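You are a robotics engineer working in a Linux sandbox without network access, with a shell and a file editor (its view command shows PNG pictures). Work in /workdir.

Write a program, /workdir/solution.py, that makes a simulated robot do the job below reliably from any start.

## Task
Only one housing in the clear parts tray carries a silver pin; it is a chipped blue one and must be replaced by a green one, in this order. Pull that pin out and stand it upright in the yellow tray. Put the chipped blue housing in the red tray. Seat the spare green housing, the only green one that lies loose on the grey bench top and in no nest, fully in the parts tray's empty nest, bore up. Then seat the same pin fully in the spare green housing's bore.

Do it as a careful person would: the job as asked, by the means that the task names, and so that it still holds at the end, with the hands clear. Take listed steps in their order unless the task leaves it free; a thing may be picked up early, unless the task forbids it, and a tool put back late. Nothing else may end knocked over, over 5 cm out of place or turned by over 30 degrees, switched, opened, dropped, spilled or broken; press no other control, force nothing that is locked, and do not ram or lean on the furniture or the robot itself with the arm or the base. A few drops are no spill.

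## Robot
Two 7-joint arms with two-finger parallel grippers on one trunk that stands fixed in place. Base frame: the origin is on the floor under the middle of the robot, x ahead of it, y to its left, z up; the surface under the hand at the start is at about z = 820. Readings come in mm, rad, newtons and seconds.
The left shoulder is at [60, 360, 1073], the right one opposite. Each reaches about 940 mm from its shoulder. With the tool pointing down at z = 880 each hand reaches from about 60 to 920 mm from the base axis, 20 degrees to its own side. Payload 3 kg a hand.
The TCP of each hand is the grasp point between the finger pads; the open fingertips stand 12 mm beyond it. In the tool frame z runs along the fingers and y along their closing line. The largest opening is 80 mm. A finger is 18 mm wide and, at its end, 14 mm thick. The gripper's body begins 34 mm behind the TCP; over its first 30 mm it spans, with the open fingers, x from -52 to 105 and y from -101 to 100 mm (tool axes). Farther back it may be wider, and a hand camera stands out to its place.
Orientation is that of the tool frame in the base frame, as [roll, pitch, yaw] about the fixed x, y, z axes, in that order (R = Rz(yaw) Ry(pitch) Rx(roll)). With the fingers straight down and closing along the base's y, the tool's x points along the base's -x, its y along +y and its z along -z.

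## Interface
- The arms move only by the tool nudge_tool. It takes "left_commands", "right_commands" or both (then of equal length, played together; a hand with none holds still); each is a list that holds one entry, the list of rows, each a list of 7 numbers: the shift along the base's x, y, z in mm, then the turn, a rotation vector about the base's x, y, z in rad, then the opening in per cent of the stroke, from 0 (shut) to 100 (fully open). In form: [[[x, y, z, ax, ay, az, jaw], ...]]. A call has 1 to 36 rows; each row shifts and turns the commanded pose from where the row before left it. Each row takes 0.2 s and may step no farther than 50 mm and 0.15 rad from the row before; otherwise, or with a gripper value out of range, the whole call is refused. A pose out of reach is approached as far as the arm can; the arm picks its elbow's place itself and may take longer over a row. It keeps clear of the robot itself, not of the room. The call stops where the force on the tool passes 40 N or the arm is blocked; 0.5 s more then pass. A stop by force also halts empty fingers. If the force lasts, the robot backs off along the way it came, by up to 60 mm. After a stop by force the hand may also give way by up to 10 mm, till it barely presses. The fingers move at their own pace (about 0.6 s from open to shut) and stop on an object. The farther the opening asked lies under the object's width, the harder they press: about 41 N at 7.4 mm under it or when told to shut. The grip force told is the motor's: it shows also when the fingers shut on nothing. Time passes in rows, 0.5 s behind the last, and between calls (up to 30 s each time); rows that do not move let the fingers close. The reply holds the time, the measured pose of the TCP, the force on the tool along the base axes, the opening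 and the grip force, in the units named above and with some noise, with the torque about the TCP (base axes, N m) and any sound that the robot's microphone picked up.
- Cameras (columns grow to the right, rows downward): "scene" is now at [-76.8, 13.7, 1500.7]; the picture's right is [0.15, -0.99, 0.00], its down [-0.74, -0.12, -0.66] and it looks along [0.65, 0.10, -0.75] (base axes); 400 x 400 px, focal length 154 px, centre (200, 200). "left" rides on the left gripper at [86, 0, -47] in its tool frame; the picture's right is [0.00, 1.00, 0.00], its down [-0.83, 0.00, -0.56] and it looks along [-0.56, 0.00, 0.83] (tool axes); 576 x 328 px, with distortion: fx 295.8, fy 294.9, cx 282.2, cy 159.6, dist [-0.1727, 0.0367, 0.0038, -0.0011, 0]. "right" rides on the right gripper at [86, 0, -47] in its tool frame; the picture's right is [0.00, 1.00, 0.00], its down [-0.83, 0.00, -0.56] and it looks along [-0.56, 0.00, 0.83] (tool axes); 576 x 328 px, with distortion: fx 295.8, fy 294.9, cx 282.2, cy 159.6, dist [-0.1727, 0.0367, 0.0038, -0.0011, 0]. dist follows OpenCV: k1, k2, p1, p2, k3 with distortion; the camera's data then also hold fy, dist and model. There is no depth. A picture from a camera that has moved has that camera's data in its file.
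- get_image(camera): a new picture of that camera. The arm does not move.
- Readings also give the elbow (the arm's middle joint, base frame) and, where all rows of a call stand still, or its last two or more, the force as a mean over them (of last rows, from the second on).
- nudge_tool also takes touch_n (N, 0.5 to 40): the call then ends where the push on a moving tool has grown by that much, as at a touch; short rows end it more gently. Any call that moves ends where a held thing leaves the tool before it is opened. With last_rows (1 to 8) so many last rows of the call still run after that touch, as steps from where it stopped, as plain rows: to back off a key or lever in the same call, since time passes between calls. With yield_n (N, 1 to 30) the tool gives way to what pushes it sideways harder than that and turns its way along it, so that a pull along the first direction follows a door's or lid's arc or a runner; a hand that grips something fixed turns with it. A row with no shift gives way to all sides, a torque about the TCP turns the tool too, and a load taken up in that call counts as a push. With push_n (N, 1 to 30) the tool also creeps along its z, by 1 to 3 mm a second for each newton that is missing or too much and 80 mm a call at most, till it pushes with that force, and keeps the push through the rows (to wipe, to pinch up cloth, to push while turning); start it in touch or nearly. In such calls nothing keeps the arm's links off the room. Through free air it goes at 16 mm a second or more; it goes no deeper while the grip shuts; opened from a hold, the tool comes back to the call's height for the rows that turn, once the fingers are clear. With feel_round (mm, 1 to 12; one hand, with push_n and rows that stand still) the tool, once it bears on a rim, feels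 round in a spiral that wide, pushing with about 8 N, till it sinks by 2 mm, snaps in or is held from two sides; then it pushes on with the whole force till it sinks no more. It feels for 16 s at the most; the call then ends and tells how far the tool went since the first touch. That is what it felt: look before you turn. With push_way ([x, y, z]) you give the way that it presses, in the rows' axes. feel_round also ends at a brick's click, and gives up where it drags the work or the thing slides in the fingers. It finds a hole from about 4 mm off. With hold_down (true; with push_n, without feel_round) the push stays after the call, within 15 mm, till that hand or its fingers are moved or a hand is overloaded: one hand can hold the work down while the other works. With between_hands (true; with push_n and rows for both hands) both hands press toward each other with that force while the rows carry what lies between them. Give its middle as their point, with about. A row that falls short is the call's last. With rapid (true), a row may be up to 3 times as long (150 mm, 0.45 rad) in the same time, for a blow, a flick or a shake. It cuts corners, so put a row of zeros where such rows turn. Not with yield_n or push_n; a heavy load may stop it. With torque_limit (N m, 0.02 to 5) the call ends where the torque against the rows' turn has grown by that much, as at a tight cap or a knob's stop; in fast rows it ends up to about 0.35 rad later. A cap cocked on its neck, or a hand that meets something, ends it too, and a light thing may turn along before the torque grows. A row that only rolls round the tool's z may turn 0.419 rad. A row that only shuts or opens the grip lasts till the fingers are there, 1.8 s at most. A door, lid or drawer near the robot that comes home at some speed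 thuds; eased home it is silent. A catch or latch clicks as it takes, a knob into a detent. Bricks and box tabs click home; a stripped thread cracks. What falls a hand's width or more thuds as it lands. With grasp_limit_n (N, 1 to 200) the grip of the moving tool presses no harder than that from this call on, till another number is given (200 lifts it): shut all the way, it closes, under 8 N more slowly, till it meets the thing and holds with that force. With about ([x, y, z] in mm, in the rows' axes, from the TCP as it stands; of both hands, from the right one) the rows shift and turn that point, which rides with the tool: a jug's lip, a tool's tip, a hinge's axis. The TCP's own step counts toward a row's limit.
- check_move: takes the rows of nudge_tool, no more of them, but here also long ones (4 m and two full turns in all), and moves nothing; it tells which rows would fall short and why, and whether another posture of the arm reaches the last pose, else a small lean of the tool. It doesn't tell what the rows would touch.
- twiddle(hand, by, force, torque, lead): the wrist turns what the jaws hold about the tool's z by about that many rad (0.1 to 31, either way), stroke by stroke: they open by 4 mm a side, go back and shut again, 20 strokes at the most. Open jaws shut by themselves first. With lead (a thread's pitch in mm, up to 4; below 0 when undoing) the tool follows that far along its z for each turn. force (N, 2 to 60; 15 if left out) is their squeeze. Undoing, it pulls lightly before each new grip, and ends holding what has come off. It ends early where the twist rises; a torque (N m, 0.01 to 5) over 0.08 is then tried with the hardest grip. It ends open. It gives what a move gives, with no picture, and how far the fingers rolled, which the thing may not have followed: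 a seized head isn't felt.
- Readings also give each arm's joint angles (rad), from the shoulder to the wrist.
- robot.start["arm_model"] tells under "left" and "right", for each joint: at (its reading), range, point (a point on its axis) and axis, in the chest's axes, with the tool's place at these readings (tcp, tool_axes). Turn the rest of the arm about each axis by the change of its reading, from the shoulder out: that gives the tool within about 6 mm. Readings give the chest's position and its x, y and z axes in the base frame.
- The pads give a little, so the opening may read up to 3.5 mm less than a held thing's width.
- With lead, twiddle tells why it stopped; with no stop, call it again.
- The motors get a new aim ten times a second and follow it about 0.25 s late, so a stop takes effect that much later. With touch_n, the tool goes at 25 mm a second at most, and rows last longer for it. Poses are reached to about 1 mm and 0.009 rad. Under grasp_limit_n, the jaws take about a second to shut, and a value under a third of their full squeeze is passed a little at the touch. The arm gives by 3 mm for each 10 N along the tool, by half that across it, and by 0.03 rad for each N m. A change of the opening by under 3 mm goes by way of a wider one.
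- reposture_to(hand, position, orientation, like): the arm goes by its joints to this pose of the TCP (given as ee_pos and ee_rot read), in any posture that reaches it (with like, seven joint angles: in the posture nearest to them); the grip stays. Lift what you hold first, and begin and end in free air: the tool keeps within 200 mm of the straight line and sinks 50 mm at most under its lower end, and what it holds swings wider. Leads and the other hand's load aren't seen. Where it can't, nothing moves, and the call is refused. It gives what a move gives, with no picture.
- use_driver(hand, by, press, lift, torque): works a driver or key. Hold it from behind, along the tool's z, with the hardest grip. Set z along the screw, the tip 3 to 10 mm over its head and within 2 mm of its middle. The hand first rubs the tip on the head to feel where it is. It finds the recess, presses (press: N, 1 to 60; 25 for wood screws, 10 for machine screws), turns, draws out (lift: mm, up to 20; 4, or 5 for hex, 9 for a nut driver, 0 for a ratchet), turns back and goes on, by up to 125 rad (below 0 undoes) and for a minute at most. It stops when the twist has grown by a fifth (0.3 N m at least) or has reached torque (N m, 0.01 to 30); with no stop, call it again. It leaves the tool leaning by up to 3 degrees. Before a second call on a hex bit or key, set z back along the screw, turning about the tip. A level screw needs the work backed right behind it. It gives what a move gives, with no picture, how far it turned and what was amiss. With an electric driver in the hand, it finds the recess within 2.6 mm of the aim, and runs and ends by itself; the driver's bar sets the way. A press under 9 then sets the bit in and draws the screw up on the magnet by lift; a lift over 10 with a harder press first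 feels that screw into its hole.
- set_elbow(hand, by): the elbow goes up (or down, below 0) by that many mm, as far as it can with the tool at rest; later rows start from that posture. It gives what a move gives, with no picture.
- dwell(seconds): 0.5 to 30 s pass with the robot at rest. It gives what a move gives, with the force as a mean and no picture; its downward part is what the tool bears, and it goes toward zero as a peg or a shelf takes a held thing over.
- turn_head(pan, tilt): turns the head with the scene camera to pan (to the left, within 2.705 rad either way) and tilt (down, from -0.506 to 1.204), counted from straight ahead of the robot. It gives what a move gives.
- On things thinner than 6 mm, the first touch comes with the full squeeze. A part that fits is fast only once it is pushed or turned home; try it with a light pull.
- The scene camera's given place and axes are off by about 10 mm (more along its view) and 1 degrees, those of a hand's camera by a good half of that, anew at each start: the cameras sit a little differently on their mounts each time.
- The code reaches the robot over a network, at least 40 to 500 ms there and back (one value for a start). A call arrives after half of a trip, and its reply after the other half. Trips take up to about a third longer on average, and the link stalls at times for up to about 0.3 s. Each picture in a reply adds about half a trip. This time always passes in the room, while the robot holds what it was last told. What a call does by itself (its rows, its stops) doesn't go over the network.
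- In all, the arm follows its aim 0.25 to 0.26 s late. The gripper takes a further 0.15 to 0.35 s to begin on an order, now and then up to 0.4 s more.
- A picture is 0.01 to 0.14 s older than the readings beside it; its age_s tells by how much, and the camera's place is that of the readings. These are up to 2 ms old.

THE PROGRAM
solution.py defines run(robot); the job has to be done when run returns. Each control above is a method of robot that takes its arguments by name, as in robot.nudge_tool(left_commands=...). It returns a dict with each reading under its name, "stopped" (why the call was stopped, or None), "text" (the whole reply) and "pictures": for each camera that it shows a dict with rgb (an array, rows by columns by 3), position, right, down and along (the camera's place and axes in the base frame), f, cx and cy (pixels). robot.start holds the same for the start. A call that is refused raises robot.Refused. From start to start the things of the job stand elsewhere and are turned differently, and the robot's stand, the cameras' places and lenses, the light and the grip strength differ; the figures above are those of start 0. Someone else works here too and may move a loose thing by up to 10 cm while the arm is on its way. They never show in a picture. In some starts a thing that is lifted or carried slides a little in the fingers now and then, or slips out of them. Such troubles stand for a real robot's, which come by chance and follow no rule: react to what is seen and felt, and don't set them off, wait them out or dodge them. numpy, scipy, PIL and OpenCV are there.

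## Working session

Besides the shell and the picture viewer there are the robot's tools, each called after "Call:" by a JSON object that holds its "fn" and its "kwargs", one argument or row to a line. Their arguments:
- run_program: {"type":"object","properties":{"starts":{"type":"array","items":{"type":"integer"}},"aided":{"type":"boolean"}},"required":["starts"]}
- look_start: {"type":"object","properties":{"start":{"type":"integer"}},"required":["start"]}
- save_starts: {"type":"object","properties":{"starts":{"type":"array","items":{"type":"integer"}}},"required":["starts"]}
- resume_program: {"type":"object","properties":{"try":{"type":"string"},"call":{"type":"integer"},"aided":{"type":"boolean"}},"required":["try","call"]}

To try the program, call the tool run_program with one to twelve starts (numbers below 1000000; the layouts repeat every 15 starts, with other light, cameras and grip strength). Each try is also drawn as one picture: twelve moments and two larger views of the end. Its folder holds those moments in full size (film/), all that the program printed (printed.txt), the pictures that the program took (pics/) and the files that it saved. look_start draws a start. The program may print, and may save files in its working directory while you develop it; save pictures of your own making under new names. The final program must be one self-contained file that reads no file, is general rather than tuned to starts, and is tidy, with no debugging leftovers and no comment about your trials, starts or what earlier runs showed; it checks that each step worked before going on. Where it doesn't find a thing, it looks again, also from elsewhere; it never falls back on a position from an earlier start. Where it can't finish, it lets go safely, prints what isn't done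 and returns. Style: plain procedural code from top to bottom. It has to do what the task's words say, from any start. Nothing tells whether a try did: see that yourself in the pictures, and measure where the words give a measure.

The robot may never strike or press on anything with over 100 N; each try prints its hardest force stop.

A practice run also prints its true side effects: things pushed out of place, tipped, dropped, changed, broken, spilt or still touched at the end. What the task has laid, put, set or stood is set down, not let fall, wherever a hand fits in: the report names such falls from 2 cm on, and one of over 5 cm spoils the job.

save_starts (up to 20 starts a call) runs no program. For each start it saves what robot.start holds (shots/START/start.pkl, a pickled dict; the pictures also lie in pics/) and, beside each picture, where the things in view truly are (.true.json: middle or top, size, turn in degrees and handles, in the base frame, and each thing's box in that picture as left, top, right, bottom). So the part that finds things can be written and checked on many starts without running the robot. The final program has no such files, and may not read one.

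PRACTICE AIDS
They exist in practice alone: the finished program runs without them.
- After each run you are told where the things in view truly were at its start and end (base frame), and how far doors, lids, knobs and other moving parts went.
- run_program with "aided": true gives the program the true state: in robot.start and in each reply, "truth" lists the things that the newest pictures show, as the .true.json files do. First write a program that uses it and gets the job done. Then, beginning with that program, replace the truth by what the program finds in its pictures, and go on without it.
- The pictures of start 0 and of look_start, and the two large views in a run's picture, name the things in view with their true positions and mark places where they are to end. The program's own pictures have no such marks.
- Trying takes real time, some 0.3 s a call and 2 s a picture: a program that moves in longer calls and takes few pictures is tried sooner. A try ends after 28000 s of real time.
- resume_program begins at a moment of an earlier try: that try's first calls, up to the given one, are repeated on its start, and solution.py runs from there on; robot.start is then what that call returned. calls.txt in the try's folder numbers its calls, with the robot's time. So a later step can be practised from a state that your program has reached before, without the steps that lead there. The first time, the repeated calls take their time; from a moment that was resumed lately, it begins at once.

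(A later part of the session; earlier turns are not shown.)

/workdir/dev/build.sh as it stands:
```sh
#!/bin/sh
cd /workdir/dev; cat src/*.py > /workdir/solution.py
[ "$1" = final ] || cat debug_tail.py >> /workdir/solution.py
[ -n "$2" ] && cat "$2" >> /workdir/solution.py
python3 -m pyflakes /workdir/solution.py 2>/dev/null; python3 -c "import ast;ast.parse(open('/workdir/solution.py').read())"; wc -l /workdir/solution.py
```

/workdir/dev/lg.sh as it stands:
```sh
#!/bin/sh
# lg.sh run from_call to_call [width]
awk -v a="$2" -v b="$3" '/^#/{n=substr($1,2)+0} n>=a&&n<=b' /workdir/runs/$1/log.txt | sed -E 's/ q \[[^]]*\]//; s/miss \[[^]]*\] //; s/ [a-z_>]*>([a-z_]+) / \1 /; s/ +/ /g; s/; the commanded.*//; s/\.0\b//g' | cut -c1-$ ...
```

Call:
{"fn": "run_program", "kwargs": {
  "starts": [123]
}}

```text
start 123: the program ran to its end; ended at 252 s after 151 calls; force stops 0; side effects: none; picture: runs/029_start123/film.png
truly, at the start (base frame, mm): hold tray top [400.0, 3.0, 822.0], turned -164.0 degrees; chipped bearing housing middle [871.0, -71.0, 898.0], turned -90.0 degrees; reject tray middle [590.0, -335.0, 837.0], turned -90.0 degrees; spare bearing housing middle [350.0, -228.0, 830.0], turned -118.0 degrees; middle left green nest top [871.0, -71.0, 887.0], turned -90.0 degrees; bore top [350.0, -228.0, 820.0], turned -98.0 degrees; recipe dial middle [555.0, 117.0, 880.0], turned to -45.0 degrees (shut -45.0, open 45.0); beacon switch middle [555.0, 172.0, 880.0], turned to 90.0 degrees (shut 0.0, open 90.0); inspect button middle [555.0, 62.0, 880.0], slid to -0.0 (shut 0.0, open 4.0); camera switch middle [555.0, 225.0, 880.0], turned to 90.0 degrees (shut 0.0, open 90.0); aluminium pin middle [533.0, -449.0, 853.0], turned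 -90.0 degrees; pass tray middle [590.0, -195.0, 837.0], turned -90.0 degrees; aluminium pin middle [637.0, -449.0, 853.0], turned -90.0 degrees; hold tray middle [400.0, 3.0, 837.0], turned -164.0 degrees; aluminium pin middle [585.0, -501.0, 853.0], turned -90.0 degrees; bearing housing middle [772.0, -336.0, 898.0], turned -91.0 degrees
truly, at the end (base frame, mm): hold tray top [400.0, 3.0, 822.0], turned -164.0 degrees; chipped bearing housing middle [589.0, -336.0, 835.0], turned -158.0 degrees; reject tray middle [590.0, -335.0, 837.0], turned -90.0 degrees; spare bearing housing middle [873.0, -71.0, 897.0], turned 90.0 degrees; middle left green nest top [871.0, -71.0, 887.0], turned -90.0 degrees; bore top [873.0, -71.0, 887.0], turned 110.0 degrees; laptop power plug middle [540.0, -597.0, 865.0], turned 90.0 degrees; aluminium pin middle [533.0, -449.0, 853.0], turned -90.0 degrees; camera data plug middle [540.0, -683.0, 877.0], turned 90.0 degrees; aluminium pin middle [585.0, -501.0, 853.0], turned -90.0 degrees; pin block middle [585.0, -475.0, 832.0], turned 0.0 degrees; aluminium pin middle [637.0, -449.0, 853.0], turned -90.0 degrees; camera switch middle [555.0, 225.0, 880.0], turned to 90.0 degrees (shut 0.0, open 90.0); bearing housing middle [772.0, -498.0, 898.0], turned -90.0 degrees
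truly, parts that move: recipe dial turns from -45 (shut) to 45 (open) degrees: -45 at the start, -45 to -45 on the way, -45 at the end; beacon switch turns from 0 (shut) to 90 (open) degrees: 90 at the start, 90 to 90 on the way, 90 at the end; inspect button slides from 0 (shut) to 4 (open) mm: -0 at the start, -0 to -0 on the way, -0 at the end; camera switch turns from 0 (shut) to 90 (open) degrees: 90 at the start, 90 to 90 on the way, 90 at the end
252 The job is done.
```

```bash
cd /workdir/dev; ./lg.sh 029_start123 86 112 200; awk '/^#/ && /miss/' ../runs/029_start123/log.txt | sed -n '/^#9[0-9]/p' | sed -E 's/ +/ /g' | cut -c1-220; python3 - <<'EOF'
import glob,cv2,numpy as np
fs=sorted(glob.glob('/workdir/runs/029_start123/pics/*right.png'))[-2:]
cv2.imwrite('/tmp/m.png',np.hstack([cv2.imread(f) for f in fs]))
EOF
```

```text
#86 156.6 shut_on r 4 [ 348.5 -227.7 872.1] h172 l29 F [-1, 0, 0.6] w 40.1 
#87 164.5 follow r 36 [ 509.1 -130.3 892.2] h-9.3 l29.1 F [-0.5, 0.8, -0.3] w 40.1 
#88 166.7 follow r 24 [ 573.5 -122.9 893.4] h19.3 l29.2 F [0.6, -0.2, -0.5] w 40.1 
#89 170 follow r 13 [ 508.9 -130.4 976.1] h-0.1 l29 F [0.4, 0.2, -0.3] w 40.1 
#90 set_elbow 
#92 173 follow r 7 [ 509.9 -130.8 994.8] h-0.1 l29 F [-0.3, 0.2, 0.2] w 40.1 
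#93 set_elbow 
#95 176.4 follow r 7 [ 508.8 -132.5 1015.5] h0.4 l28.9 F [0, 0, -1] w 40.1 
#96 set_elbow 
#97 reposture_to 
#98 187.3 follow r 24 [824.7 -86.5 964.9] h19.5 l29 F [0.2, 0, -0.4] w 40.1 
#99 PIC 31 look_down_on 
 fit nest x1 [869.2 -71.8 886.6] yaw 90 tilt 0 q 1.00 
#100 PIC 32 look_in_hand 
 fit green x1 [822.7 -87.2 941.7] yaw -90.3 tilt 1.1 q 0.68 [-11.1 -0. 19.6]
 fit green x1 [822.7 -87.2 941.7] yaw -90.3 tilt 1.1 q 0.68 
 fit green x1 [822.7 -87.2 941.7] yaw -90.3 tilt 1.1 q 0.68 
 fit green x1 [822.7 -87.2 941.6] yaw -90.2 tilt 1.1 q 0.68 
#101 190.4 lower r 4 [872.4 -70.7 927.8] h19.5 l29.7 F [0.2, -0.7, 0] w 40.1 
#102 PIC 33 look_in_hand 
 fit green x1 [870.7 -71.2 904.4] yaw -90.1 tilt 0.5 q 0.90 [-11.2 -0.2 19.6]
#103 191.5 settle r 1 [870.9 -71.8 919. ] h19.6 l30.1 F [0.5, 0.1, 0.6] w 40.1 
#104 PIC 34 look_in_hand 
 fit green x1 [869.4 -72.1 896.7] yaw -90 tilt 0.1 q 0.90 [-11.1 -0.2 19.5]
#105 192.5 settle r 1 [870.4 -72.2 915.3] h19.6 l30.1 F [0.1, 0.4, -0.4] w 40.1 
#106 193.4 settle r 1 [870.1 -70.7 914.1] h19.2 l29.8 F [-0.2, 0.6, -0.3] w 40.1 
#107 194.2 settle r 1 [871.2 -72.2 915.5] h20 l29.5 F [-0.3, 0, 0.3] w 40.1 
#108 195.3 settle r 1 [870.8 -71.4 915.1] h19.6 l30.1 F [0, 0.4, 0.5] w 40.1 
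#109 196.8 press_down r 5 [871.4 -71. 909.5] h19.6 l30.1 F [-0.1, -0.3, 1.2] w 40.1 5 (right hand): TOUCH
#110 PIC 35 look_in_hand 
 fit green x1 [869.9 -71.5 887.1] yaw -90 tilt 0.4 q 0.86 [-11.1 -0.1 19.3]
#111 198.5 set_jaw r 2 [871.4 -71. 909.5] h19.6 l30.1 F [0.4, 0.2, -0.1] w 60.8 
#112 199.9 let_go r 4 [870.7 -70.6 949.1] h19.6 l30.1 F [-0.4, 0.1, -0.2] w 60.8 
#92 173.0 nest>look_at_nest>look_down_on>unwind>follow r 7 [ 509.9 -130.8 994.8] miss [ 1.1 0.8 -0.6] h-0.1 l29.0 F [-0.3, 0.2, 0.2] w 40.1 q [-1.7 0.2 2.1 2.5 -1.1 0.5 -1.8] 
#95 176.4 nest>look_at_nest>look_down_on>unwind>follow r 7 [ 508.8 -132.5 1015.5] miss [-0. -0.9 0.1] h0.4 l28.9 F [0.0, 0.0, -1.0] w 40.1 q [-1.9 0.2 2.4 2.5 -0.9 0.5 -1.9] 
#98 187.3 een_in_nest>look_at_nest>look_down_on>follow r 24 [824.7 -86.5 964.9] miss [-1.7 0.2 3.9] h19.5 l29.0 F [0.2, 0.0, -0.4] w 40.1 q [-0.1 0.8 0.5 1.4 -0.6 0.5 -2.8] 
```

View /tmp/m.png

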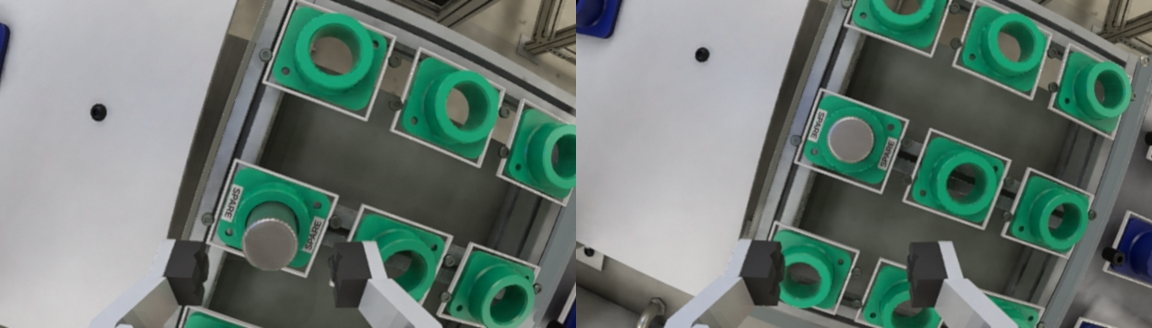

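```bash
cd /workdir/dev; ./build.sh final; rm -rf src_v5; cp -r src src_v5; cp ../solution.py solution_v5_final.py; grep -n "open(\|pickle\|truth\|import " ../solution.py; awk 'length>120' ../solution.py | wc -l
```

```text
1544 /workdir/solution.py
8:from itertools import product
10:import cv2
11:import numpy as np
12:from scipy.optimize import least_squares
13:from scipy.spatial.transform import Rotation
1185:        return draw_into_the_open(job, part, pose, heights, points)
1198:def way_into_the_open(part, pose, heights, grasp_points):
1219:def draw_into_the_open(job, part, pose, heights, grasp_points):
1221:    stroke = way_into_the_open(part, pose, heights, grasp_points)
0
```

Call:
{"fn": "run_program", "kwargs": {
  "starts": [124,125,126,127,128,129,130,131,132,133,134,135]
}}

```text
start 124: the program ran to its end; ended at 220 s after 144 calls; force stops 0; side effects: none; picture: runs/030_start124/film.png
truly, at the start (base frame, mm): short aluminium pin middle [871.0, 129.0, 911.0], turned -90.0 degrees; hold tray top [590.0, 145.0, 822.0], turned -90.0 degrees; chipped bearing housing middle [871.0, 129.0, 898.0], turned -90.0 degrees; reject tray middle [590.0, -135.0, 837.0], turned -90.0 degrees; spare bearing housing middle [302.0, -97.0, 830.0], turned -77.0 degrees; middle left green nest top [871.0, 129.0, 887.0], turned -90.0 degrees; bore top [302.0, -97.0, 820.0], turned -57.0 degrees; recipe dial middle [555.0, 317.0, 880.0], turned to -45.0 degrees (shut -45.0, open 45.0); inspect button middle [555.0, 262.0, 880.0], slid to -0.0 (shut 0.0, open 4.0); bearing housing middle [772.0, -136.0, 898.0], turned -91.0 degrees; bearing housing middle [772.0, -218.0, 898.0], turned -90.0 degrees; beacon switch middle [555.0, 372.0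, 880.0], turned to 90.0 degrees (shut 0.0, open 90.0); camera switch middle [555.0, 425.0, 880.0], turned to 90.0 degrees (shut 0.0, open 90.0); aluminium pin middle [637.0, -249.0, 853.0], turned -90.0 degrees; bearing housing middle [772.0, -298.0, 898.0], turned -90.0 degrees; bearing housing middle [772.0, -31.0, 897.0], turned -90.0 degrees
truly, at the end (base frame, mm): short aluminium pin middle [871.0, 128.0, 911.0], turned -92.0 degrees; hold tray top [590.0, 145.0, 822.0], turned -90.0 degrees; chipped bearing housing middle [590.0, -136.0, 835.0], turned -124.0 degrees; reject tray middle [590.0, -135.0, 837.0], turned -90.0 degrees; spare bearing housing middle [870.0, 128.0, 897.0], turned -90.0 degrees; middle left green nest top [871.0, 129.0, 887.0], turned -90.0 degrees; bore top [870.0, 128.0, 887.0], turned -70.0 degrees; camera data plug middle [540.0, -483.0, 877.0], turned 90.0 degrees; camera switch middle [555.0, 425.0, 880.0], turned to 90.0 degrees (shut 0.0, open 90.0); laptop power plug middle [540.0, -397.0, 865.0], turned 90.0 degrees; beacon switch middle [555.0, 372.0, 880.0], turned to 90.0 degrees (shut 0.0, open 90.0); recipe dial middle [555.0, 317.0, 880.0], turned to -45.0 degrees (shut -45.0, open 45.0); laptop middle [719.0, -717.0, 973.0], turned -122.0 degrees; aluminium pin middle [585.0, -301.0, 853.0], turned -90.0 degrees; aluminium pin middle [533.0, -249.0, 853.0], turned -90.0 degrees; pin block middle [585.0, -275.0, 832.0], turned 0.0 degrees
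truly, parts that move: recipe dial turns from -45 (shut) to 45 (open) degrees: -45 at the start, -45 to -45 on the way, -45 at the end; inspect button slides from 0 (shut) to 4 (open) mm: -0 at the start, -0 to -0 on the way, -0 at the end; beacon switch turns from 0 (shut) to 90 (open) degrees: 90 at the start, 90 to 90 on the way, 90 at the end; camera switch turns from 0 (shut) to 90 (open) degrees: 90 at the start, 90 to 90 on the way, 90 at the end
The job is done.

start 125: the program ran to its end; ended at 250 s after 146 calls; force stops 0; side effects: none; picture: runs/030_start125/film.png
truly, at the start (base frame, mm): short aluminium pin middle [871.0, 129.0, 911.0], turned -90.0 degrees; hold tray top [395.0, 208.0, 822.0], turned -44.0 degrees; chipped bearing housing middle [871.0, 129.0, 898.0], turned -90.0 degrees; reject tray middle [590.0, -135.0, 837.0], turned -90.0 degrees; spare bearing housing middle [438.0, -27.0, 830.0], turned 84.0 degrees; middle left green nest top [871.0, 129.0, 887.0], turned -90.0 degrees; bore top [438.0, -27.0, 820.0], turned 104.0 degrees; recipe dial middle [555.0, 317.0, 880.0], turned to -45.0 degrees (shut -45.0, open 45.0); inspect button middle [555.0, 262.0, 880.0], slid to -0.0 (shut 0.0, open 4.0); beacon switch middle [555.0, 372.0, 880.0], turned to 90.0 degrees (shut 0.0, open 90.0); camera switch middle [555.0, 425.0, 880.0], turned to 90.0 degrees (shut 0.0, open 90.0); aluminium pin middle [637.0, -249.0, 853.0], turned -90.0 degrees; aluminium pin middle [533.0, -249.0, 853.0], turned -90.0 degrees; aluminium pin middle [585.0, -301.0, 853.0], turned -90.0 degrees; bearing housing middle [772.0, -218.0, 898.0], turned -90.0 degrees; bearing housing middle [772.0, -298.0, 898.0], turned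 -90.0 degrees
truly, at the end (base frame, mm): short aluminium pin middle [871.0, 132.0, 911.0], turned -93.0 degrees; hold tray top [395.0, 208.0, 822.0], turned -44.0 degrees; chipped bearing housing middle [586.0, -135.0, 835.0], turned -125.0 degrees; reject tray middle [590.0, -135.0, 837.0], turned -90.0 degrees; spare bearing housing middle [871.0, 131.0, 897.0], turned 90.0 degrees; middle left green nest top [871.0, 129.0, 887.0], turned -90.0 degrees; bore top [871.0, 131.0, 887.0], turned 110.0 degrees; camera data plug middle [540.0, -483.0, 877.0], turned 90.0 degrees; laptop power plug middle [540.0, -397.0, 865.0], turned 90.0 degrees; recipe dial middle [555.0, 317.0, 880.0], turned to -45.0 degrees (shut -45.0, open 45.0); laptop middle [719.0, -717.0, 973.0], turned -122.0 degrees; inspect button middle [555.0, 262.0, 880.0], slid to -0.0 (shut 0.0, open 4.0); aluminium pin middle [585.0, -301.0, 853.0], turned -90.0 degrees; aluminium pin middle [533.0, -249.0, 853.0], turned -90.0 degrees; pin block middle [585.0, -275.0, 832.0], turned 0.0 degrees; hold tray middle [395.0, 208.0, 837.0], turned -44.0 degrees
truly, parts that move: recipe dial turns from -45 (shut) to 45 (open) degrees: -45 at the start, -45 to -45 on the way, -45 at the end; inspect button slides from 0 (shut) to 4 (open) mm: -0 at the start, -0 to -0 on the way, -0 at the end; beacon switch turns from 0 (shut) to 90 (open) degrees: 90 at the start, 90 to 90 on the way, 90 at the end; camera switch turns from 0 (shut) to 90 (open) degrees: 90 at the start, 90 to 90 on the way, 90 at the end
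The job is done.

start 126: the program ran to its end; ended at 246 s after 132 calls; force stops 0; side effects: none; picture: runs/030_start126/film.png
truly, at the start (base frame, mm): short aluminium pin middle [871.0, 129.0, 911.0], turned -90.0 degrees; hold tray top [590.0, 145.0, 822.0], turned -90.0 degrees; chipped bearing housing middle [871.0, 129.0, 898.0], turned -90.0 degrees; reject tray middle [616.0, -139.0, 837.0], turned -88.0 degrees; spare bearing housing middle [374.0, 155.0, 830.0], turned -51.0 degrees; middle left green nest top [871.0, 129.0, 887.0], turned -90.0 degrees; bore top [374.0, 155.0, 820.0], turned -31.0 degrees; beacon switch middle [555.0, 372.0, 880.0], turned to 90.0 degrees (shut 0.0, open 90.0); recipe dial middle [555.0, 317.0, 880.0], turned to -45.0 degrees (shut -45.0, open 45.0); camera switch middle [555.0, 425.0, 880.0], turned to 90.0 degrees (shut 0.0, open 90.0); inspect button middle [555.0, 262.0, 880.0], slid to -0.0 (shut 0.0, open 4.0); aluminium pin middle [637.0, -249.0, 853.0], turned -90.0 degrees; aluminium pin middle [533.0, -249.0, 853.0], turned -90.0 degrees; aluminium pin middle [585.0, -301.0, 853.0], turned -90.0 degrees; bearing housing middle [772.0, -218.0, 898.0], turned -90.0 degrees; bearing housing middle [772.0, -136.0, 898.0], turned -91.0 degrees
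truly, at the end (base frame, mm): short aluminium pin middle [871.0, 130.0, 911.0], turned -90.0 degrees; hold tray top [590.0, 145.0, 822.0], turned -90.0 degrees; chipped bearing housing middle [616.0, -139.0, 835.0], turned -124.0 degrees; reject tray middle [616.0, -139.0, 837.0], turned -88.0 degrees; spare bearing housing middle [871.0, 130.0, 897.0], turned -90.0 degrees; middle left green nest top [871.0, 129.0, 887.0], turned -90.0 degrees; bore top [871.0, 130.0, 887.0], turned -70.0 degrees; camera data plug middle [540.0, -483.0, 877.0], turned 90.0 degrees; camera switch middle [555.0, 425.0, 880.0], turned to 90.0 degrees (shut 0.0, open 90.0); laptop power plug middle [540.0, -397.0, 865.0], turned 90.0 degrees; beacon switch middle [555.0, 372.0, 880.0], turned to 90.0 degrees (shut 0.0, open 90.0); recipe dial middle [555.0, 317.0, 880.0], turned to -45.0 degrees (shut -45.0, open 45.0); laptop middle [719.0, -717.0, 973.0], turned -122.0 degrees; inspect button middle [555.0, 262.0, 880.0], slid to -0.0 (shut 0.0, open 4.0); aluminium pin middle [585.0, -301.0, 853.0], turned -90.0 degrees; aluminium pin middle [533.0, -249.0, 853.0], turned -90.0 degrees
truly, parts that move: beacon switch turns from 0 (shut) to 90 (open) degrees: 90 at the start, 90 to 90 on the way, 90 at the end; recipe dial turns from -45 (shut) to 45 (open) degrees: -45 at the start, -45 to -45 on the way, -45 at the end; camera switch turns from 0 (shut) to 90 (open) degrees: 90 at the start, 90 to 90 on the way, 90 at the end; inspect button slides from 0 (shut) to 4 (open) mm: -0 at the start, -0 to -0 on the way, -0 at the end
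The job is done.

start 127: the program ran to its end; ended at 299 s after 164 calls; force stops 0; side effects: none; picture: runs/030_start127/film.png
truly, at the start (base frame, mm): short aluminium pin middle [871.0, 129.0, 911.0], turned -90.0 degrees; hold tray top [590.0, 145.0, 822.0], turned -90.0 degrees; chipped bearing housing middle [871.0, 129.0, 898.0], turned -90.0 degrees; reject tray middle [590.0, -135.0, 837.0], turned -90.0 degrees; spare bearing housing middle [342.0, -19.0, 830.0], turned -51.0 degrees; middle left green nest top [871.0, 129.0, 887.0], turned -90.0 degrees; bore top [342.0, -19.0, 820.0], turned -31.0 degrees; recipe dial middle [555.0, 317.0, 880.0], turned to -45.0 degrees (shut -45.0, open 45.0); beacon switch middle [555.0, 372.0, 880.0], turned to 90.0 degrees (shut 0.0, open 90.0); inspect button middle [555.0, 262.0, 880.0], slid to -0.0 (shut 0.0, open 4.0); aluminium pin middle [533.0, -249.0, 853.0], turned -90.0 degrees; camera switch middle [555.0, 425.0, 880.0], turned to 90.0 degrees (shut 0.0, open 90.0); aluminium pin middle [637.0, -249.0, 853.0], turned -90.0 degrees; aluminium pin middle [585.0, -301.0, 853.0], turned -90.0 degrees; pin block middle [585.0, -275.0, 832.0], turned 0.0 degrees; laptop power plug middle [540.0, -397.0, 865.0], turned 90.0 degrees
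truly, at the end (base frame, mm): short aluminium pin middle [868.0, 128.0, 911.0], turned -87.0 degrees; hold tray top [590.0, 145.0, 822.0], turned -90.0 degrees; chipped bearing housing middle [591.0, -136.0, 835.0], turned -124.0 degrees; reject tray middle [590.0, -135.0, 837.0], turned -90.0 degrees; spare bearing housing middle [869.0, 128.0, 897.0], turned -90.0 degrees; middle left green nest top [871.0, 129.0, 887.0], turned -90.0 degrees; bore top [869.0, 128.0, 887.0], turned -70.0 degrees; camera data plug middle [540.0, -483.0, 877.0], turned 90.0 degrees; laptop power plug middle [540.0, -397.0, 865.0], turned 90.0 degrees; laptop middle [719.0, -717.0, 973.0], turned -122.0 degrees; aluminium pin middle [585.0, -301.0, 853.0], turned -90.0 degrees; aluminium pin middle [533.0, -249.0, 853.0], turned -90.0 degrees; pin block middle [585.0, -275.0, 832.0], turned 0.0 degrees
truly, parts that move: recipe dial turns from -45 (shut) to 45 (open) degrees: -45 at the start, -45 to -45 on the way, -45 at the end; beacon switch turns from 0 (shut) to 90 (open) degrees: 90 at the start, 90 to 90 on the way, 90 at the end; inspect button slides from 0 (shut) to 4 (open) mm: -0 at the start, -0 to -0 on the way, -0 at the end; camera switch turns from 0 (shut) to 90 (open) degrees: 90 at the start, 90 to 90 on the way, 90 at the end
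The job is done.

start 128: the program ran to its end; ended at 237 s after 144 calls; force stops 0; side effects: none; picture: runs/030_start128/film.png
truly, at the start (base frame, mm): short aluminium pin middle [871.0, 179.0, 911.0], turned -90.0 degrees; hold tray top [590.0, 195.0, 822.0], turned -90.0 degrees; chipped bearing housing middle [871.0, 179.0, 898.0], turned -90.0 degrees; reject tray middle [590.0, -85.0, 837.0], turned -90.0 degrees; spare bearing housing middle [422.0, -103.0, 830.0], turned 7.0 degrees; middle left green nest top [871.0, 179.0, 887.0], turned -90.0 degrees; bore top [422.0, -103.0, 820.0], turned 27.0 degrees; inspect button middle [555.0, 312.0, 880.0], slid to -0.0 (shut 0.0, open 4.0); recipe dial middle [555.0, 367.0, 880.0], turned to -45.0 degrees (shut -45.0, open 45.0); aluminium pin middle [533.0, -199.0, 853.0], turned -90.0 degrees; aluminium pin middle [585.0, -251.0, 853.0], turned -90.0 degrees; beacon switch middle [555.0, 422.0, 880.0], turned to 90.0 degrees (shut 0.0, open 90.0); laptop power plug middle [540.0, -347.0, 865.0], turned 90.0 degrees; aluminium pin middle [637.0, -199.0, 853.0], turned -90.0 degrees; pin block middle [585.0, -225.0, 832.0], turned 0.0 degrees; hold tray middle [590.0, 195.0, 837.0], turned -90.0 degrees
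truly, at the end (base frame, mm): short aluminium pin middle [871.0, 180.0, 911.0], turned -90.0 degrees; hold tray top [590.0, 195.0, 822.0], turned -90.0 degrees; chipped bearing housing middle [590.0, -84.0, 835.0], turned -128.0 degrees; reject tray middle [590.0, -85.0, 837.0], turned -90.0 degrees; spare bearing housing middle [871.0, 180.0, 897.0], turned -91.0 degrees; middle left green nest top [871.0, 179.0, 887.0], turned -90.0 degrees; bore top [871.0, 180.0, 887.0], turned -71.0 degrees; camera data plug middle [540.0, -433.0, 877.0], turned 90.0 degrees; laptop power plug middle [540.0, -347.0, 865.0], turned 90.0 degrees; laptop middle [719.0, -667.0, 973.0], turned -122.0 degrees; aluminium pin middle [585.0, -251.0, 853.0], turned -90.0 degrees
truly, parts that move: inspect button slides from 0 (shut) to 4 (open) mm: -0 at the start, -0 to -0 on the way, -0 at the end; recipe dial turns from -45 (shut) to 45 (open) degrees: -45 at the start, -45 to -45 on the way, -45 at the end; beacon switch turns from 0 (shut) to 90 (open) degrees: 90 at the start, 90 to 90 on the way, 90 at the end; camera switch turns from 0 (shut) to 90 (open) degrees: 90 at the start, 90 to 90 on the way, 90 at the end
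seating the spare housing in the nest: the spare housing is no longer where it was
The job is done.

start 129: the program ran to its end; ended at 221 s after 133 calls; force stops 0; side effects: none; picture: runs/030_start129/film.png
truly, at the start (base frame, mm): short aluminium pin middle [871.0, 29.0, 911.0], turned -90.0 degrees; hold tray top [590.0, 45.0, 822.0], turned -90.0 degrees; chipped bearing housing middle [871.0, 29.0, 898.0], turned -90.0 degrees; reject tray middle [590.0, -235.0, 837.0], turned -90.0 degrees; spare bearing housing middle [246.0, 97.0, 830.0], turned 19.0 degrees; middle left green nest top [871.0, 29.0, 887.0], turned -90.0 degrees; bore top [246.0, 97.0, 820.0], turned 39.0 degrees; bearing housing middle [772.0, -236.0, 898.0], turned -91.0 degrees; bearing housing middle [772.0, -318.0, 898.0], turned -90.0 degrees; recipe dial middle [555.0, 217.0, 880.0], turned to -45.0 degrees (shut -45.0, open 45.0); aluminium pin middle [637.0, -349.0, 853.0], turned -90.0 degrees; beacon switch middle [555.0, 272.0, 880.0], turned to 90.0 degrees (shut 0.0, open 90.0); inspect button middle [555.0, 162.0, 880.0], slid to -0.0 (shut 0.0, open 4.0); bearing housing middle [772.0, -131.0, 897.0], turned -90.0 degrees; aluminium pin middle [533.0, -349.0, 853.0], turned -90.0 degrees; camera switch middle [555.0, 325.0, 880.0], turned to 90.0 degrees (shut 0.0, open 90.0)
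truly, at the end (base frame, mm): short aluminium pin middle [870.0, 28.0, 911.0], turned -89.0 degrees; hold tray top [590.0, 45.0, 822.0], turned -90.0 degrees; chipped bearing housing middle [591.0, -234.0, 835.0], turned -118.0 degrees; reject tray middle [590.0, -235.0, 837.0], turned -90.0 degrees; spare bearing housing middle [871.0, 28.0, 897.0], turned -90.0 degrees; middle left green nest top [871.0, 29.0, 887.0], turned -90.0 degrees; bore top [871.0, 28.0, 887.0], turned -70.0 degrees; camera data plug middle [540.0, -583.0, 877.0], turned 90.0 degrees; laptop power plug middle [540.0, -497.0, 865.0], turned 90.0 degrees; aluminium pin middle [585.0, -401.0, 853.0], turned -90.0 degrees; aluminium pin middle [533.0, -349.0, 853.0], turned -90.0 degrees; pin block middle [585.0, -375.0, 832.0], turned 0.0 degrees; aluminium pin middle [637.0, -349.0, 853.0], turned -90.0 degrees; recipe dial middle [555.0, 217.0, 880.0], turned to -45.0 degrees (shut -45.0, open 45.0)
truly, parts that move: recipe dial turns from -45 (shut) to 45 (open) degrees: -45 at the start, -45 to -45 on the way, -45 at the end; beacon switch turns from 0 (shut) to 90 (open) degrees: 90 at the start, 90 to 90 on the way, 90 at the end; inspect button slides from 0 (shut) to 4 (open) mm: -0 at the start, -0 to -0 on the way, -0 at the end; camera switch turns from 0 (shut) to 90 (open) degrees: 90 at the start, 90 to 90 on the way, 90 at the end
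The job is done.

start 130: the program ran to its end; ended at 232 s after 135 calls; force stops 0; side effects: none; picture: runs/030_start130/film.png
truly, at the start (base frame, mm): short aluminium pin middle [871.0, 129.0, 911.0], turned -90.0 degrees; hold tray top [590.0, 145.0, 822.0], turned -90.0 degrees; chipped bearing housing middle [871.0, 129.0, 898.0], turned -90.0 degrees; reject tray middle [590.0, -135.0, 837.0], turned -90.0 degrees; spare bearing housing middle [280.0, 219.0, 830.0], turned 127.0 degrees; middle left green nest top [871.0, 129.0, 887.0], turned -90.0 degrees; bore top [280.0, 219.0, 820.0], turned 147.0 degrees; beacon switch middle [555.0, 372.0, 880.0], turned to 90.0 degrees (shut 0.0, open 90.0); recipe dial middle [555.0, 317.0, 880.0], turned to -45.0 degrees (shut -45.0, open 45.0); camera switch middle [555.0, 425.0, 880.0], turned to 90.0 degrees (shut 0.0, open 90.0); bearing housing middle [772.0, -136.0, 898.0], turned -91.0 degrees; bearing housing middle [772.0, -31.0, 897.0], turned -90.0 degrees; inspect button middle [555.0, 262.0, 880.0], slid to -0.0 (shut 0.0, open 4.0); bearing housing middle [772.0, -218.0, 898.0], turned -90.0 degrees; bearing housing middle [772.0, 49.0, 897.0], turned -90.0 degrees; pass tray middle [590.0, 5.0, 837.0], turned -90.0 degrees
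truly, at the end (base frame, mm): short aluminium pin middle [871.0, 132.0, 911.0], turned -90.0 degrees; hold tray top [590.0, 145.0, 822.0], turned -90.0 degrees; chipped bearing housing middle [591.0, -136.0, 835.0], turned -125.0 degrees; reject tray middle [590.0, -135.0, 837.0], turned -90.0 degrees; spare bearing housing middle [871.0, 131.0, 897.0], turned -90.0 degrees; middle left green nest top [871.0, 129.0, 887.0], turned -90.0 degrees; bore top [871.0, 131.0, 887.0], turned -70.0 degrees; camera data plug middle [540.0, -483.0, 877.0], turned 90.0 degrees; camera switch middle [555.0, 425.0, 880.0], turned to 90.0 degrees (shut 0.0, open 90.0); laptop power plug middle [540.0, -397.0, 865.0], turned 90.0 degrees; beacon switch middle [555.0, 372.0, 880.0], turned to 90.0 degrees (shut 0.0, open 90.0); laptop middle [719.0, -717.0, 973.0], turned -122.0 degrees; inspect button middle [555.0, 262.0, 880.0], slid to -0.0 (shut 0.0, open 4.0); aluminium pin middle [585.0, -301.0, 853.0], turned -90.0 degrees; aluminium pin middle [533.0, -249.0, 853.0], turned -90.0 degrees; pin block middle [585.0, -275.0, 832.0], turned 0.0 degrees
truly, parts that move: beacon switch turns from 0 (shut) to 90 (open) degrees: 90 at the start, 90 to 90 on the way, 90 at the end; recipe dial turns from -45 (shut) to 45 (open) degrees: -45 at the start, -45 to -45 on the way, -45 at the end; camera switch turns from 0 (shut) to 90 (open) degrees: 90 at the start, 90 to 90 on the way, 90 at the end; inspect button slides from 0 (shut) to 4 (open) mm: -0 at the start, -0 to -0 on the way, -0 at the end
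The job is done.

start 131: the program ran to its end; ended at 217 s after 141 calls; force stops 0; side effects: none; picture: runs/030_start131/film.png
truly, at the start (base frame, mm): short aluminium pin middle [871.0, 179.0, 911.0], turned -90.0 degrees; hold tray top [590.0, 195.0, 822.0], turned -90.0 degrees; chipped bearing housing middle [871.0, 179.0, 898.0], turned -90.0 degrees; reject tray middle [590.0, -85.0, 837.0], turned -90.0 degrees; spare bearing housing middle [339.0, -149.0, 830.0], turned 53.0 degrees; middle left green nest top [871.0, 179.0, 887.0], turned -90.0 degrees; bore top [339.0, -149.0, 820.0], turned 73.0 degrees; inspect button middle [555.0, 312.0, 880.0], slid to -0.0 (shut 0.0, open 4.0); recipe dial middle [555.0, 367.0, 880.0], turned to -45.0 degrees (shut -45.0, open 45.0); bearing housing middle [772.0, 179.0, 897.0], turned -91.0 degrees; bearing housing middle [772.0, -248.0, 898.0], turned -90.0 degrees; bearing housing middle [772.0, -168.0, 898.0], turned -90.0 degrees; beacon switch middle [555.0, 422.0, 880.0], turned to 90.0 degrees (shut 0.0, open 90.0); hold tray middle [590.0, 195.0, 837.0], turned -90.0 degrees; aluminium pin middle [637.0, -199.0, 853.0], turned -90.0 degrees; aluminium pin middle [585.0, -251.0, 853.0], turned -90.0 degrees
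truly, at the end (base frame, mm): short aluminium pin middle [872.0, 176.0, 911.0], turned -91.0 degrees; hold tray top [590.0, 195.0, 822.0], turned -90.0 degrees; chipped bearing housing middle [589.0, -84.0, 835.0], turned -127.0 degrees; reject tray middle [590.0, -85.0, 837.0], turned -90.0 degrees; spare bearing housing middle [872.0, 177.0, 897.0], turned 90.0 degrees; middle left green nest top [871.0, 179.0, 887.0], turned -90.0 degrees; bore top [872.0, 177.0, 887.0], turned 110.0 degrees; camera data plug middle [540.0, -433.0, 877.0], turned 90.0 degrees; laptop power plug middle [540.0, -347.0, 865.0], turned 90.0 degrees; laptop middle [719.0, -667.0, 973.0], turned -122.0 degrees; aluminium pin middle [585.0, -251.0, 853.0], turned -90.0 degrees
truly, parts that move: inspect button slides from 0 (shut) to 4 (open) mm: -0 at the start, -0 to -0 on the way, -0 at the end; recipe dial turns from -45 (shut) to 45 (open) degrees: -45 at the start, -45 to -45 on the way, -45 at the end; beacon switch turns from 0 (shut) to 90 (open) degrees: 90 at the start, 90 to 90 on the way, 90 at the end; camera switch turns from 0 (shut) to 90 (open) degrees: 90 at the start, 90 to 90 on the way, 90 at the end
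The job is done.

start 132: the program ran to its end; ended at 328 s after 207 calls; force stops 0; side effects: none; picture: runs/030_start132/film.png
truly, at the start (base frame, mm): short aluminium pin middle [871.0, 179.0, 911.0], turned -90.0 degrees; hold tray top [590.0, 195.0, 822.0], turned -90.0 degrees; chipped bearing housing middle [871.0, 179.0, 898.0], turned -90.0 degrees; reject tray middle [590.0, -85.0, 837.0], turned -90.0 degrees; spare bearing housing middle [369.0, 63.0, 830.0], turned 113.0 degrees; middle left green nest top [871.0, 179.0, 887.0], turned -90.0 degrees; bore top [369.0, 63.0, 820.0], turned 133.0 degrees; aluminium pin middle [533.0, -199.0, 853.0], turned -90.0 degrees; recipe dial middle [555.0, 367.0, 880.0], turned to -45.0 degrees (shut -45.0, open 45.0); beacon switch middle [555.0, 422.0, 880.0], turned to 90.0 degrees (shut 0.0, open 90.0); inspect button middle [555.0, 312.0, 880.0], slid to -0.0 (shut 0.0, open 4.0); aluminium pin middle [585.0, -251.0, 853.0], turned -90.0 degrees; aluminium pin middle [637.0, -199.0, 853.0], turned -90.0 degrees; camera switch middle [555.0, 475.0, 880.0], turned to 90.0 degrees (shut 0.0, open 90.0); pin block middle [585.0, -225.0, 832.0], turned 0.0 degrees; laptop power plug middle [540.0, -347.0, 865.0], turned 90.0 degrees
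truly, at the end (base frame, mm): short aluminium pin middle [872.0, 180.0, 911.0], turned -93.0 degrees; hold tray top [590.0, 195.0, 822.0], turned -90.0 degrees; chipped bearing housing middle [591.0, -86.0, 835.0], turned -128.0 degrees; reject tray middle [590.0, -85.0, 837.0], turned -90.0 degrees; spare bearing housing middle [872.0, 180.0, 897.0], turned 90.0 degrees; middle left green nest top [871.0, 179.0, 887.0], turned -90.0 degrees; bore top [872.0, 180.0, 887.0], turned 110.0 degrees; camera data plug middle [540.0, -433.0, 877.0], turned 90.0 degrees; laptop power plug middle [540.0, -347.0, 865.0], turned 90.0 degrees; laptop middle [719.0, -667.0, 973.0], turned -122.0 degrees; aluminium pin middle [585.0, -251.0, 853.0], turned -90.0 degrees
truly, parts that move: recipe dial turns from -45 (shut) to 45 (open) degrees: -45 at the start, -45 to -45 on the way, -45 at the end; beacon switch turns from 0 (shut) to 90 (open) degrees: 90 at the start, 90 to 90 on the way, 90 at the end; inspect button slides from 0 (shut) to 4 (open) mm: -0 at the start, -0 to -0 on the way, -0 at the end; camera switch turns from 0 (shut) to 90 (open) degrees: 90 at the start, 90 to 90 on the way, 90 at the end
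standing the pin in the yellow tray: the pin slipped out of the fingers
seating the spare housing in the nest: the spare housing slipped out of the fingers
The job is done.

start 133: the program ran to its end; ended at 250 s after 139 calls; force stops 0; side effects: none; picture: runs/030_start133/film.png
truly, at the start (base frame, mm): short aluminium pin middle [871.0, 129.0, 911.0], turned -90.0 degrees; hold tray top [590.0, 145.0, 822.0], turned -90.0 degrees; chipped bearing housing middle [871.0, 129.0, 898.0], turned -90.0 degrees; reject tray middle [590.0, -135.0, 837.0], turned -90.0 degrees; spare bearing housing middle [294.0, 43.0, 830.0], turned 138.0 degrees; middle left green nest top [871.0, 129.0, 887.0], turned -90.0 degrees; bore top [294.0, 43.0, 820.0], turned 158.0 degrees; recipe dial middle [555.0, 317.0, 880.0], turned to -45.0 degrees (shut -45.0, open 45.0); bearing housing middle [772.0, -136.0, 898.0], turned -91.0 degrees; beacon switch middle [555.0, 372.0, 880.0], turned to 90.0 degrees (shut 0.0, open 90.0); inspect button middle [555.0, 262.0, 880.0], slid to -0.0 (shut 0.0, open 4.0); bearing housing middle [772.0, -218.0, 898.0], turned -90.0 degrees; camera switch middle [555.0, 425.0, 880.0], turned to 90.0 degrees (shut 0.0, open 90.0); bearing housing middle [772.0, -31.0, 897.0], turned -90.0 degrees; bearing housing middle [772.0, -298.0, 898.0], turned -90.0 degrees; aluminium pin middle [637.0, -249.0, 853.0], turned -90.0 degrees
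truly, at the end (base frame, mm): short aluminium pin middle [872.0, 130.0, 911.0], turned -91.0 degrees; hold tray top [590.0, 145.0, 822.0], turned -90.0 degrees; chipped bearing housing middle [591.0, -135.0, 835.0], turned -124.0 degrees; reject tray middle [590.0, -135.0, 837.0], turned -90.0 degrees; spare bearing housing middle [871.0, 130.0, 897.0], turned 90.0 degrees; middle left green nest top [871.0, 129.0, 887.0], turned -90.0 degrees; bore top [871.0, 130.0, 887.0], turned 110.0 degrees; camera data plug middle [540.0, -483.0, 877.0], turned 90.0 degrees; laptop power plug middle [540.0, -397.0, 865.0], turned 90.0 degrees; laptop middle [719.0, -717.0, 973.0], turned -122.0 degrees; aluminium pin middle [585.0, -301.0, 853.0], turned -90.0 degrees; aluminium pin middle [533.0, -249.0, 853.0], turned -90.0 degrees; pin block middle [585.0, -275.0, 832.0], turned 0.0 degrees
truly, parts that move: recipe dial turns from -45 (shut) to 45 (open) degrees: -45 at the start, -45 to -45 on the way, -45 at the end; beacon switch turns from 0 (shut) to 90 (open) degrees: 90 at the start, 90 to 90 on the way, 90 at the end; inspect button slides from 0 (shut) to 4 (open) mm: -0 at the start, -0 to -0 on the way, -0 at the end; camera switch turns from 0 (shut) to 90 (open) degrees: 90 at the start, 90 to 90 on the way, 90 at the end
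The job is done.

start 134: the program ran to its end; ended at 375 s after 211 calls; force stops 0; side effects: none; picture: runs/030_start134/film.png
truly, at the start (base frame, mm): short aluminium pin middle [871.0, 79.0, 911.0], turned -90.0 degrees; hold tray top [590.0, 95.0, 822.0], turned -90.0 degrees; chipped bearing housing middle [871.0, 79.0, 898.0], turned -90.0 degrees; reject tray middle [590.0, -185.0, 837.0], turned -90.0 degrees; spare bearing housing middle [316.0, 27.0, 830.0], turned -139.0 degrees; middle left green nest top [871.0, 79.0, 887.0], turned -90.0 degrees; bore top [316.0, 27.0, 820.0], turned -119.0 degrees; recipe dial middle [555.0, 267.0, 880.0], turned to -45.0 degrees (shut -45.0, open 45.0); beacon switch middle [555.0, 322.0, 880.0], turned to 90.0 degrees (shut 0.0, open 90.0); inspect button middle [555.0, 212.0, 880.0], slid to -0.0 (shut 0.0, open 4.0); camera switch middle [555.0, 375.0, 880.0], turned to 90.0 degrees (shut 0.0, open 90.0); bearing housing middle [772.0, -186.0, 898.0], turned -91.0 degrees; aluminium pin middle [533.0, -299.0, 853.0], turned -90.0 degrees; aluminium pin middle [637.0, -299.0, 853.0], turned -90.0 degrees; bearing housing middle [772.0, -268.0, 898.0], turned -90.0 degrees; bearing housing middle [772.0, -81.0, 897.0], turned -90.0 degrees
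truly, at the end (base frame, mm): short aluminium pin middle [869.0, 79.0, 911.0], turned -89.0 degrees; hold tray top [590.0, 95.0, 822.0], turned -90.0 degrees; chipped bearing housing middle [589.0, -186.0, 835.0], turned -121.0 degrees; reject tray middle [590.0, -185.0, 837.0], turned -90.0 degrees; spare bearing housing middle [869.0, 79.0, 897.0], turned -90.0 degrees; middle left green nest top [871.0, 79.0, 887.0], turned -90.0 degrees; bore top [869.0, 79.0, 887.0], turned -70.0 degrees; camera data plug middle [540.0, -533.0, 877.0], turned 90.0 degrees; laptop power plug middle [540.0, -447.0, 865.0], turned 90.0 degrees; camera switch middle [555.0, 375.0, 880.0], turned to 90.0 degrees (shut 0.0, open 90.0); beacon switch middle [555.0, 322.0, 880.0], turned to 90.0 degrees (shut 0.0, open 90.0); aluminium pin middle [585.0, -351.0, 853.0], turned -90.0 degrees; aluminium pin middle [533.0, -299.0, 853.0], turned -90.0 degrees; pin block middle [585.0, -325.0, 832.0], turned 0.0 degrees; laptop middle [719.0, -767.0, 973.0], turned -122.0 degrees; aluminium pin middle [637.0, -299.0, 853.0], turned -90.0 degrees
truly, parts that move: recipe dial turns from -45 (shut) to 45 (open) degrees: -45 at the start, -45 to -45 on the way, -45 at the end; beacon switch turns from 0 (shut) to 90 (open) degrees: 90 at the start, 90 to 90 on the way, 90 at the end; inspect button slides from 0 (shut) to 4 (open) mm: -0 at the start, -0 to -0 on the way, -0 at the end; camera switch turns from 0 (shut) to 90 (open) degrees: 90 at the start, 90 to 90 on the way, 90 at the end
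seating the spare housing in the nest: the spare housing is no longer where it was
seating the spare housing in the nest: the spare housing slipped out of the fingers
seating the pin in the spare housing: the pin is not all the way in the bore
The job is done.

start 135: the program ran to its end; ended at 6635 s after 2771 calls; force stops 0; side effects: hold tray was pushed out of place; picture: runs/030_start135/film.png
truly, at the start (base frame, mm): short aluminium pin middle [871.0, 129.0, 911.0], turned -90.0 degrees; hold tray top [453.0, 167.0, 823.0], turned -88.0 degrees; chipped bearing housing middle [871.0, 129.0, 898.0], turned -90.0 degrees; reject tray middle [590.0, -135.0, 837.0], turned -90.0 degrees; spare bearing housing middle [277.0, 145.0, 830.0], turned -66.0 degrees; middle left green nest top [871.0, 129.0, 887.0], turned -90.0 degrees; bore top [277.0, 145.0, 820.0], turned -46.0 degrees; beacon switch middle [555.0, 372.0, 880.0], turned to 90.0 degrees (shut 0.0, open 90.0); recipe dial middle [555.0, 317.0, 880.0], turned to -45.0 degrees (shut -45.0, open 45.0); camera switch middle [555.0, 425.0, 880.0], turned to 90.0 degrees (shut 0.0, open 90.0); inspect button middle [555.0, 262.0, 880.0], slid to -0.0 (shut 0.0, open 4.0); bearing housing middle [772.0, -31.0, 897.0], turned -90.0 degrees; bearing housing middle [772.0, -136.0, 898.0], turned -91.0 degrees; bearing housing middle [772.0, 48.0, 897.0], turned -90.0 degrees; bearing housing middle [772.0, -218.0, 898.0], turned -90.0 degrees; pass tray middle [590.0, 5.0, 837.0], turned -90.0 degrees
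truly, at the end (base frame, mm): short aluminium pin middle [369.0, 12.0, 833.0], turned 35.0 degrees; hold tray top [427.0, 209.0, 822.0], turned -123.0 degrees; chipped bearing housing middle [589.0, -135.0, 835.0], turned -127.0 degrees; reject tray middle [590.0, -135.0, 837.0], turned -90.0 degrees; spare bearing housing middle [871.0, 128.0, 897.0], turned 90.0 degrees; middle left green nest top [871.0, 129.0, 887.0], turned -90.0 degrees; bore top [871.0, 128.0, 887.0], turned 110.0 degrees; camera data plug middle [540.0, -483.0, 877.0], turned 90.0 degrees; camera switch middle [555.0, 425.0, 880.0], turned to 90.0 degrees (shut 0.0, open 90.0); laptop power plug middle [540.0, -397.0, 865.0], turned 90.0 degrees; beacon switch middle [555.0, 372.0, 880.0], turned to 90.0 degrees (shut 0.0, open 90.0); recipe dial middle [555.0, 317.0, 880.0], turned to -45.0 degrees (shut -45.0, open 45.0); laptop middle [719.0, -717.0, 973.0], turned -122.0 degrees; inspect button middle [555.0, 262.0, 880.0], slid to -0.0 (shut 0.0, open 4.0); aluminium pin middle [585.0, -301.0, 853.0], turned -90.0 degrees; aluminium pin middle [533.0, -249.0, 853.0], turned -90.0 degrees
truly, parts that move: beacon switch turns from 0 (shut) to 90 (open) degrees: 90 at the start, 90 to 90 on the way, 90 at the end; recipe dial turns from -45 (shut) to 45 (open) degrees: -45 at the start, -45 to -45 on the way, -45 at the end; camera switch turns from 0 (shut) to 90 (open) degrees: 90 at the start, 90 to 90 on the way, 90 at the end; inspect button slides from 0 (shut) to 4 (open) mm: -0 at the start, -0 to -0 on the way, -0 at the end
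seating the pin in the spare housing: the pin slipped out of the fingers
seating the pin in the spare housing: the pin slipped out of the fingers
seating the pin in the spare housing: the fingers did not shut on the pin
seating the pin in the spare housing: the fingers did not shut on the pin
seating the pin in the spare housing: the hand met something on its way down to the pin
seating the pin in the spare housing: the pin was not found
seating the pin in the spare housing: the pin was not found
seating the pin in the spare housing: the pin was not found
seating the pin in the spare housing: the pin was not found
seating the pin in the spare housing: the pin was not found
seating the pin in the spare housing: the pin was not found
seating the pin in the spare housing: the pin was not found
seating the pin in the spare housing: the pin was not found
seating the pin in the spare housing: the fingers did not shut on the pin
seating the pin in the spare housing: the pin was not found
seating the pin in the spare housing: the pin was not found
Not done: seating the pin in the spare housing
```

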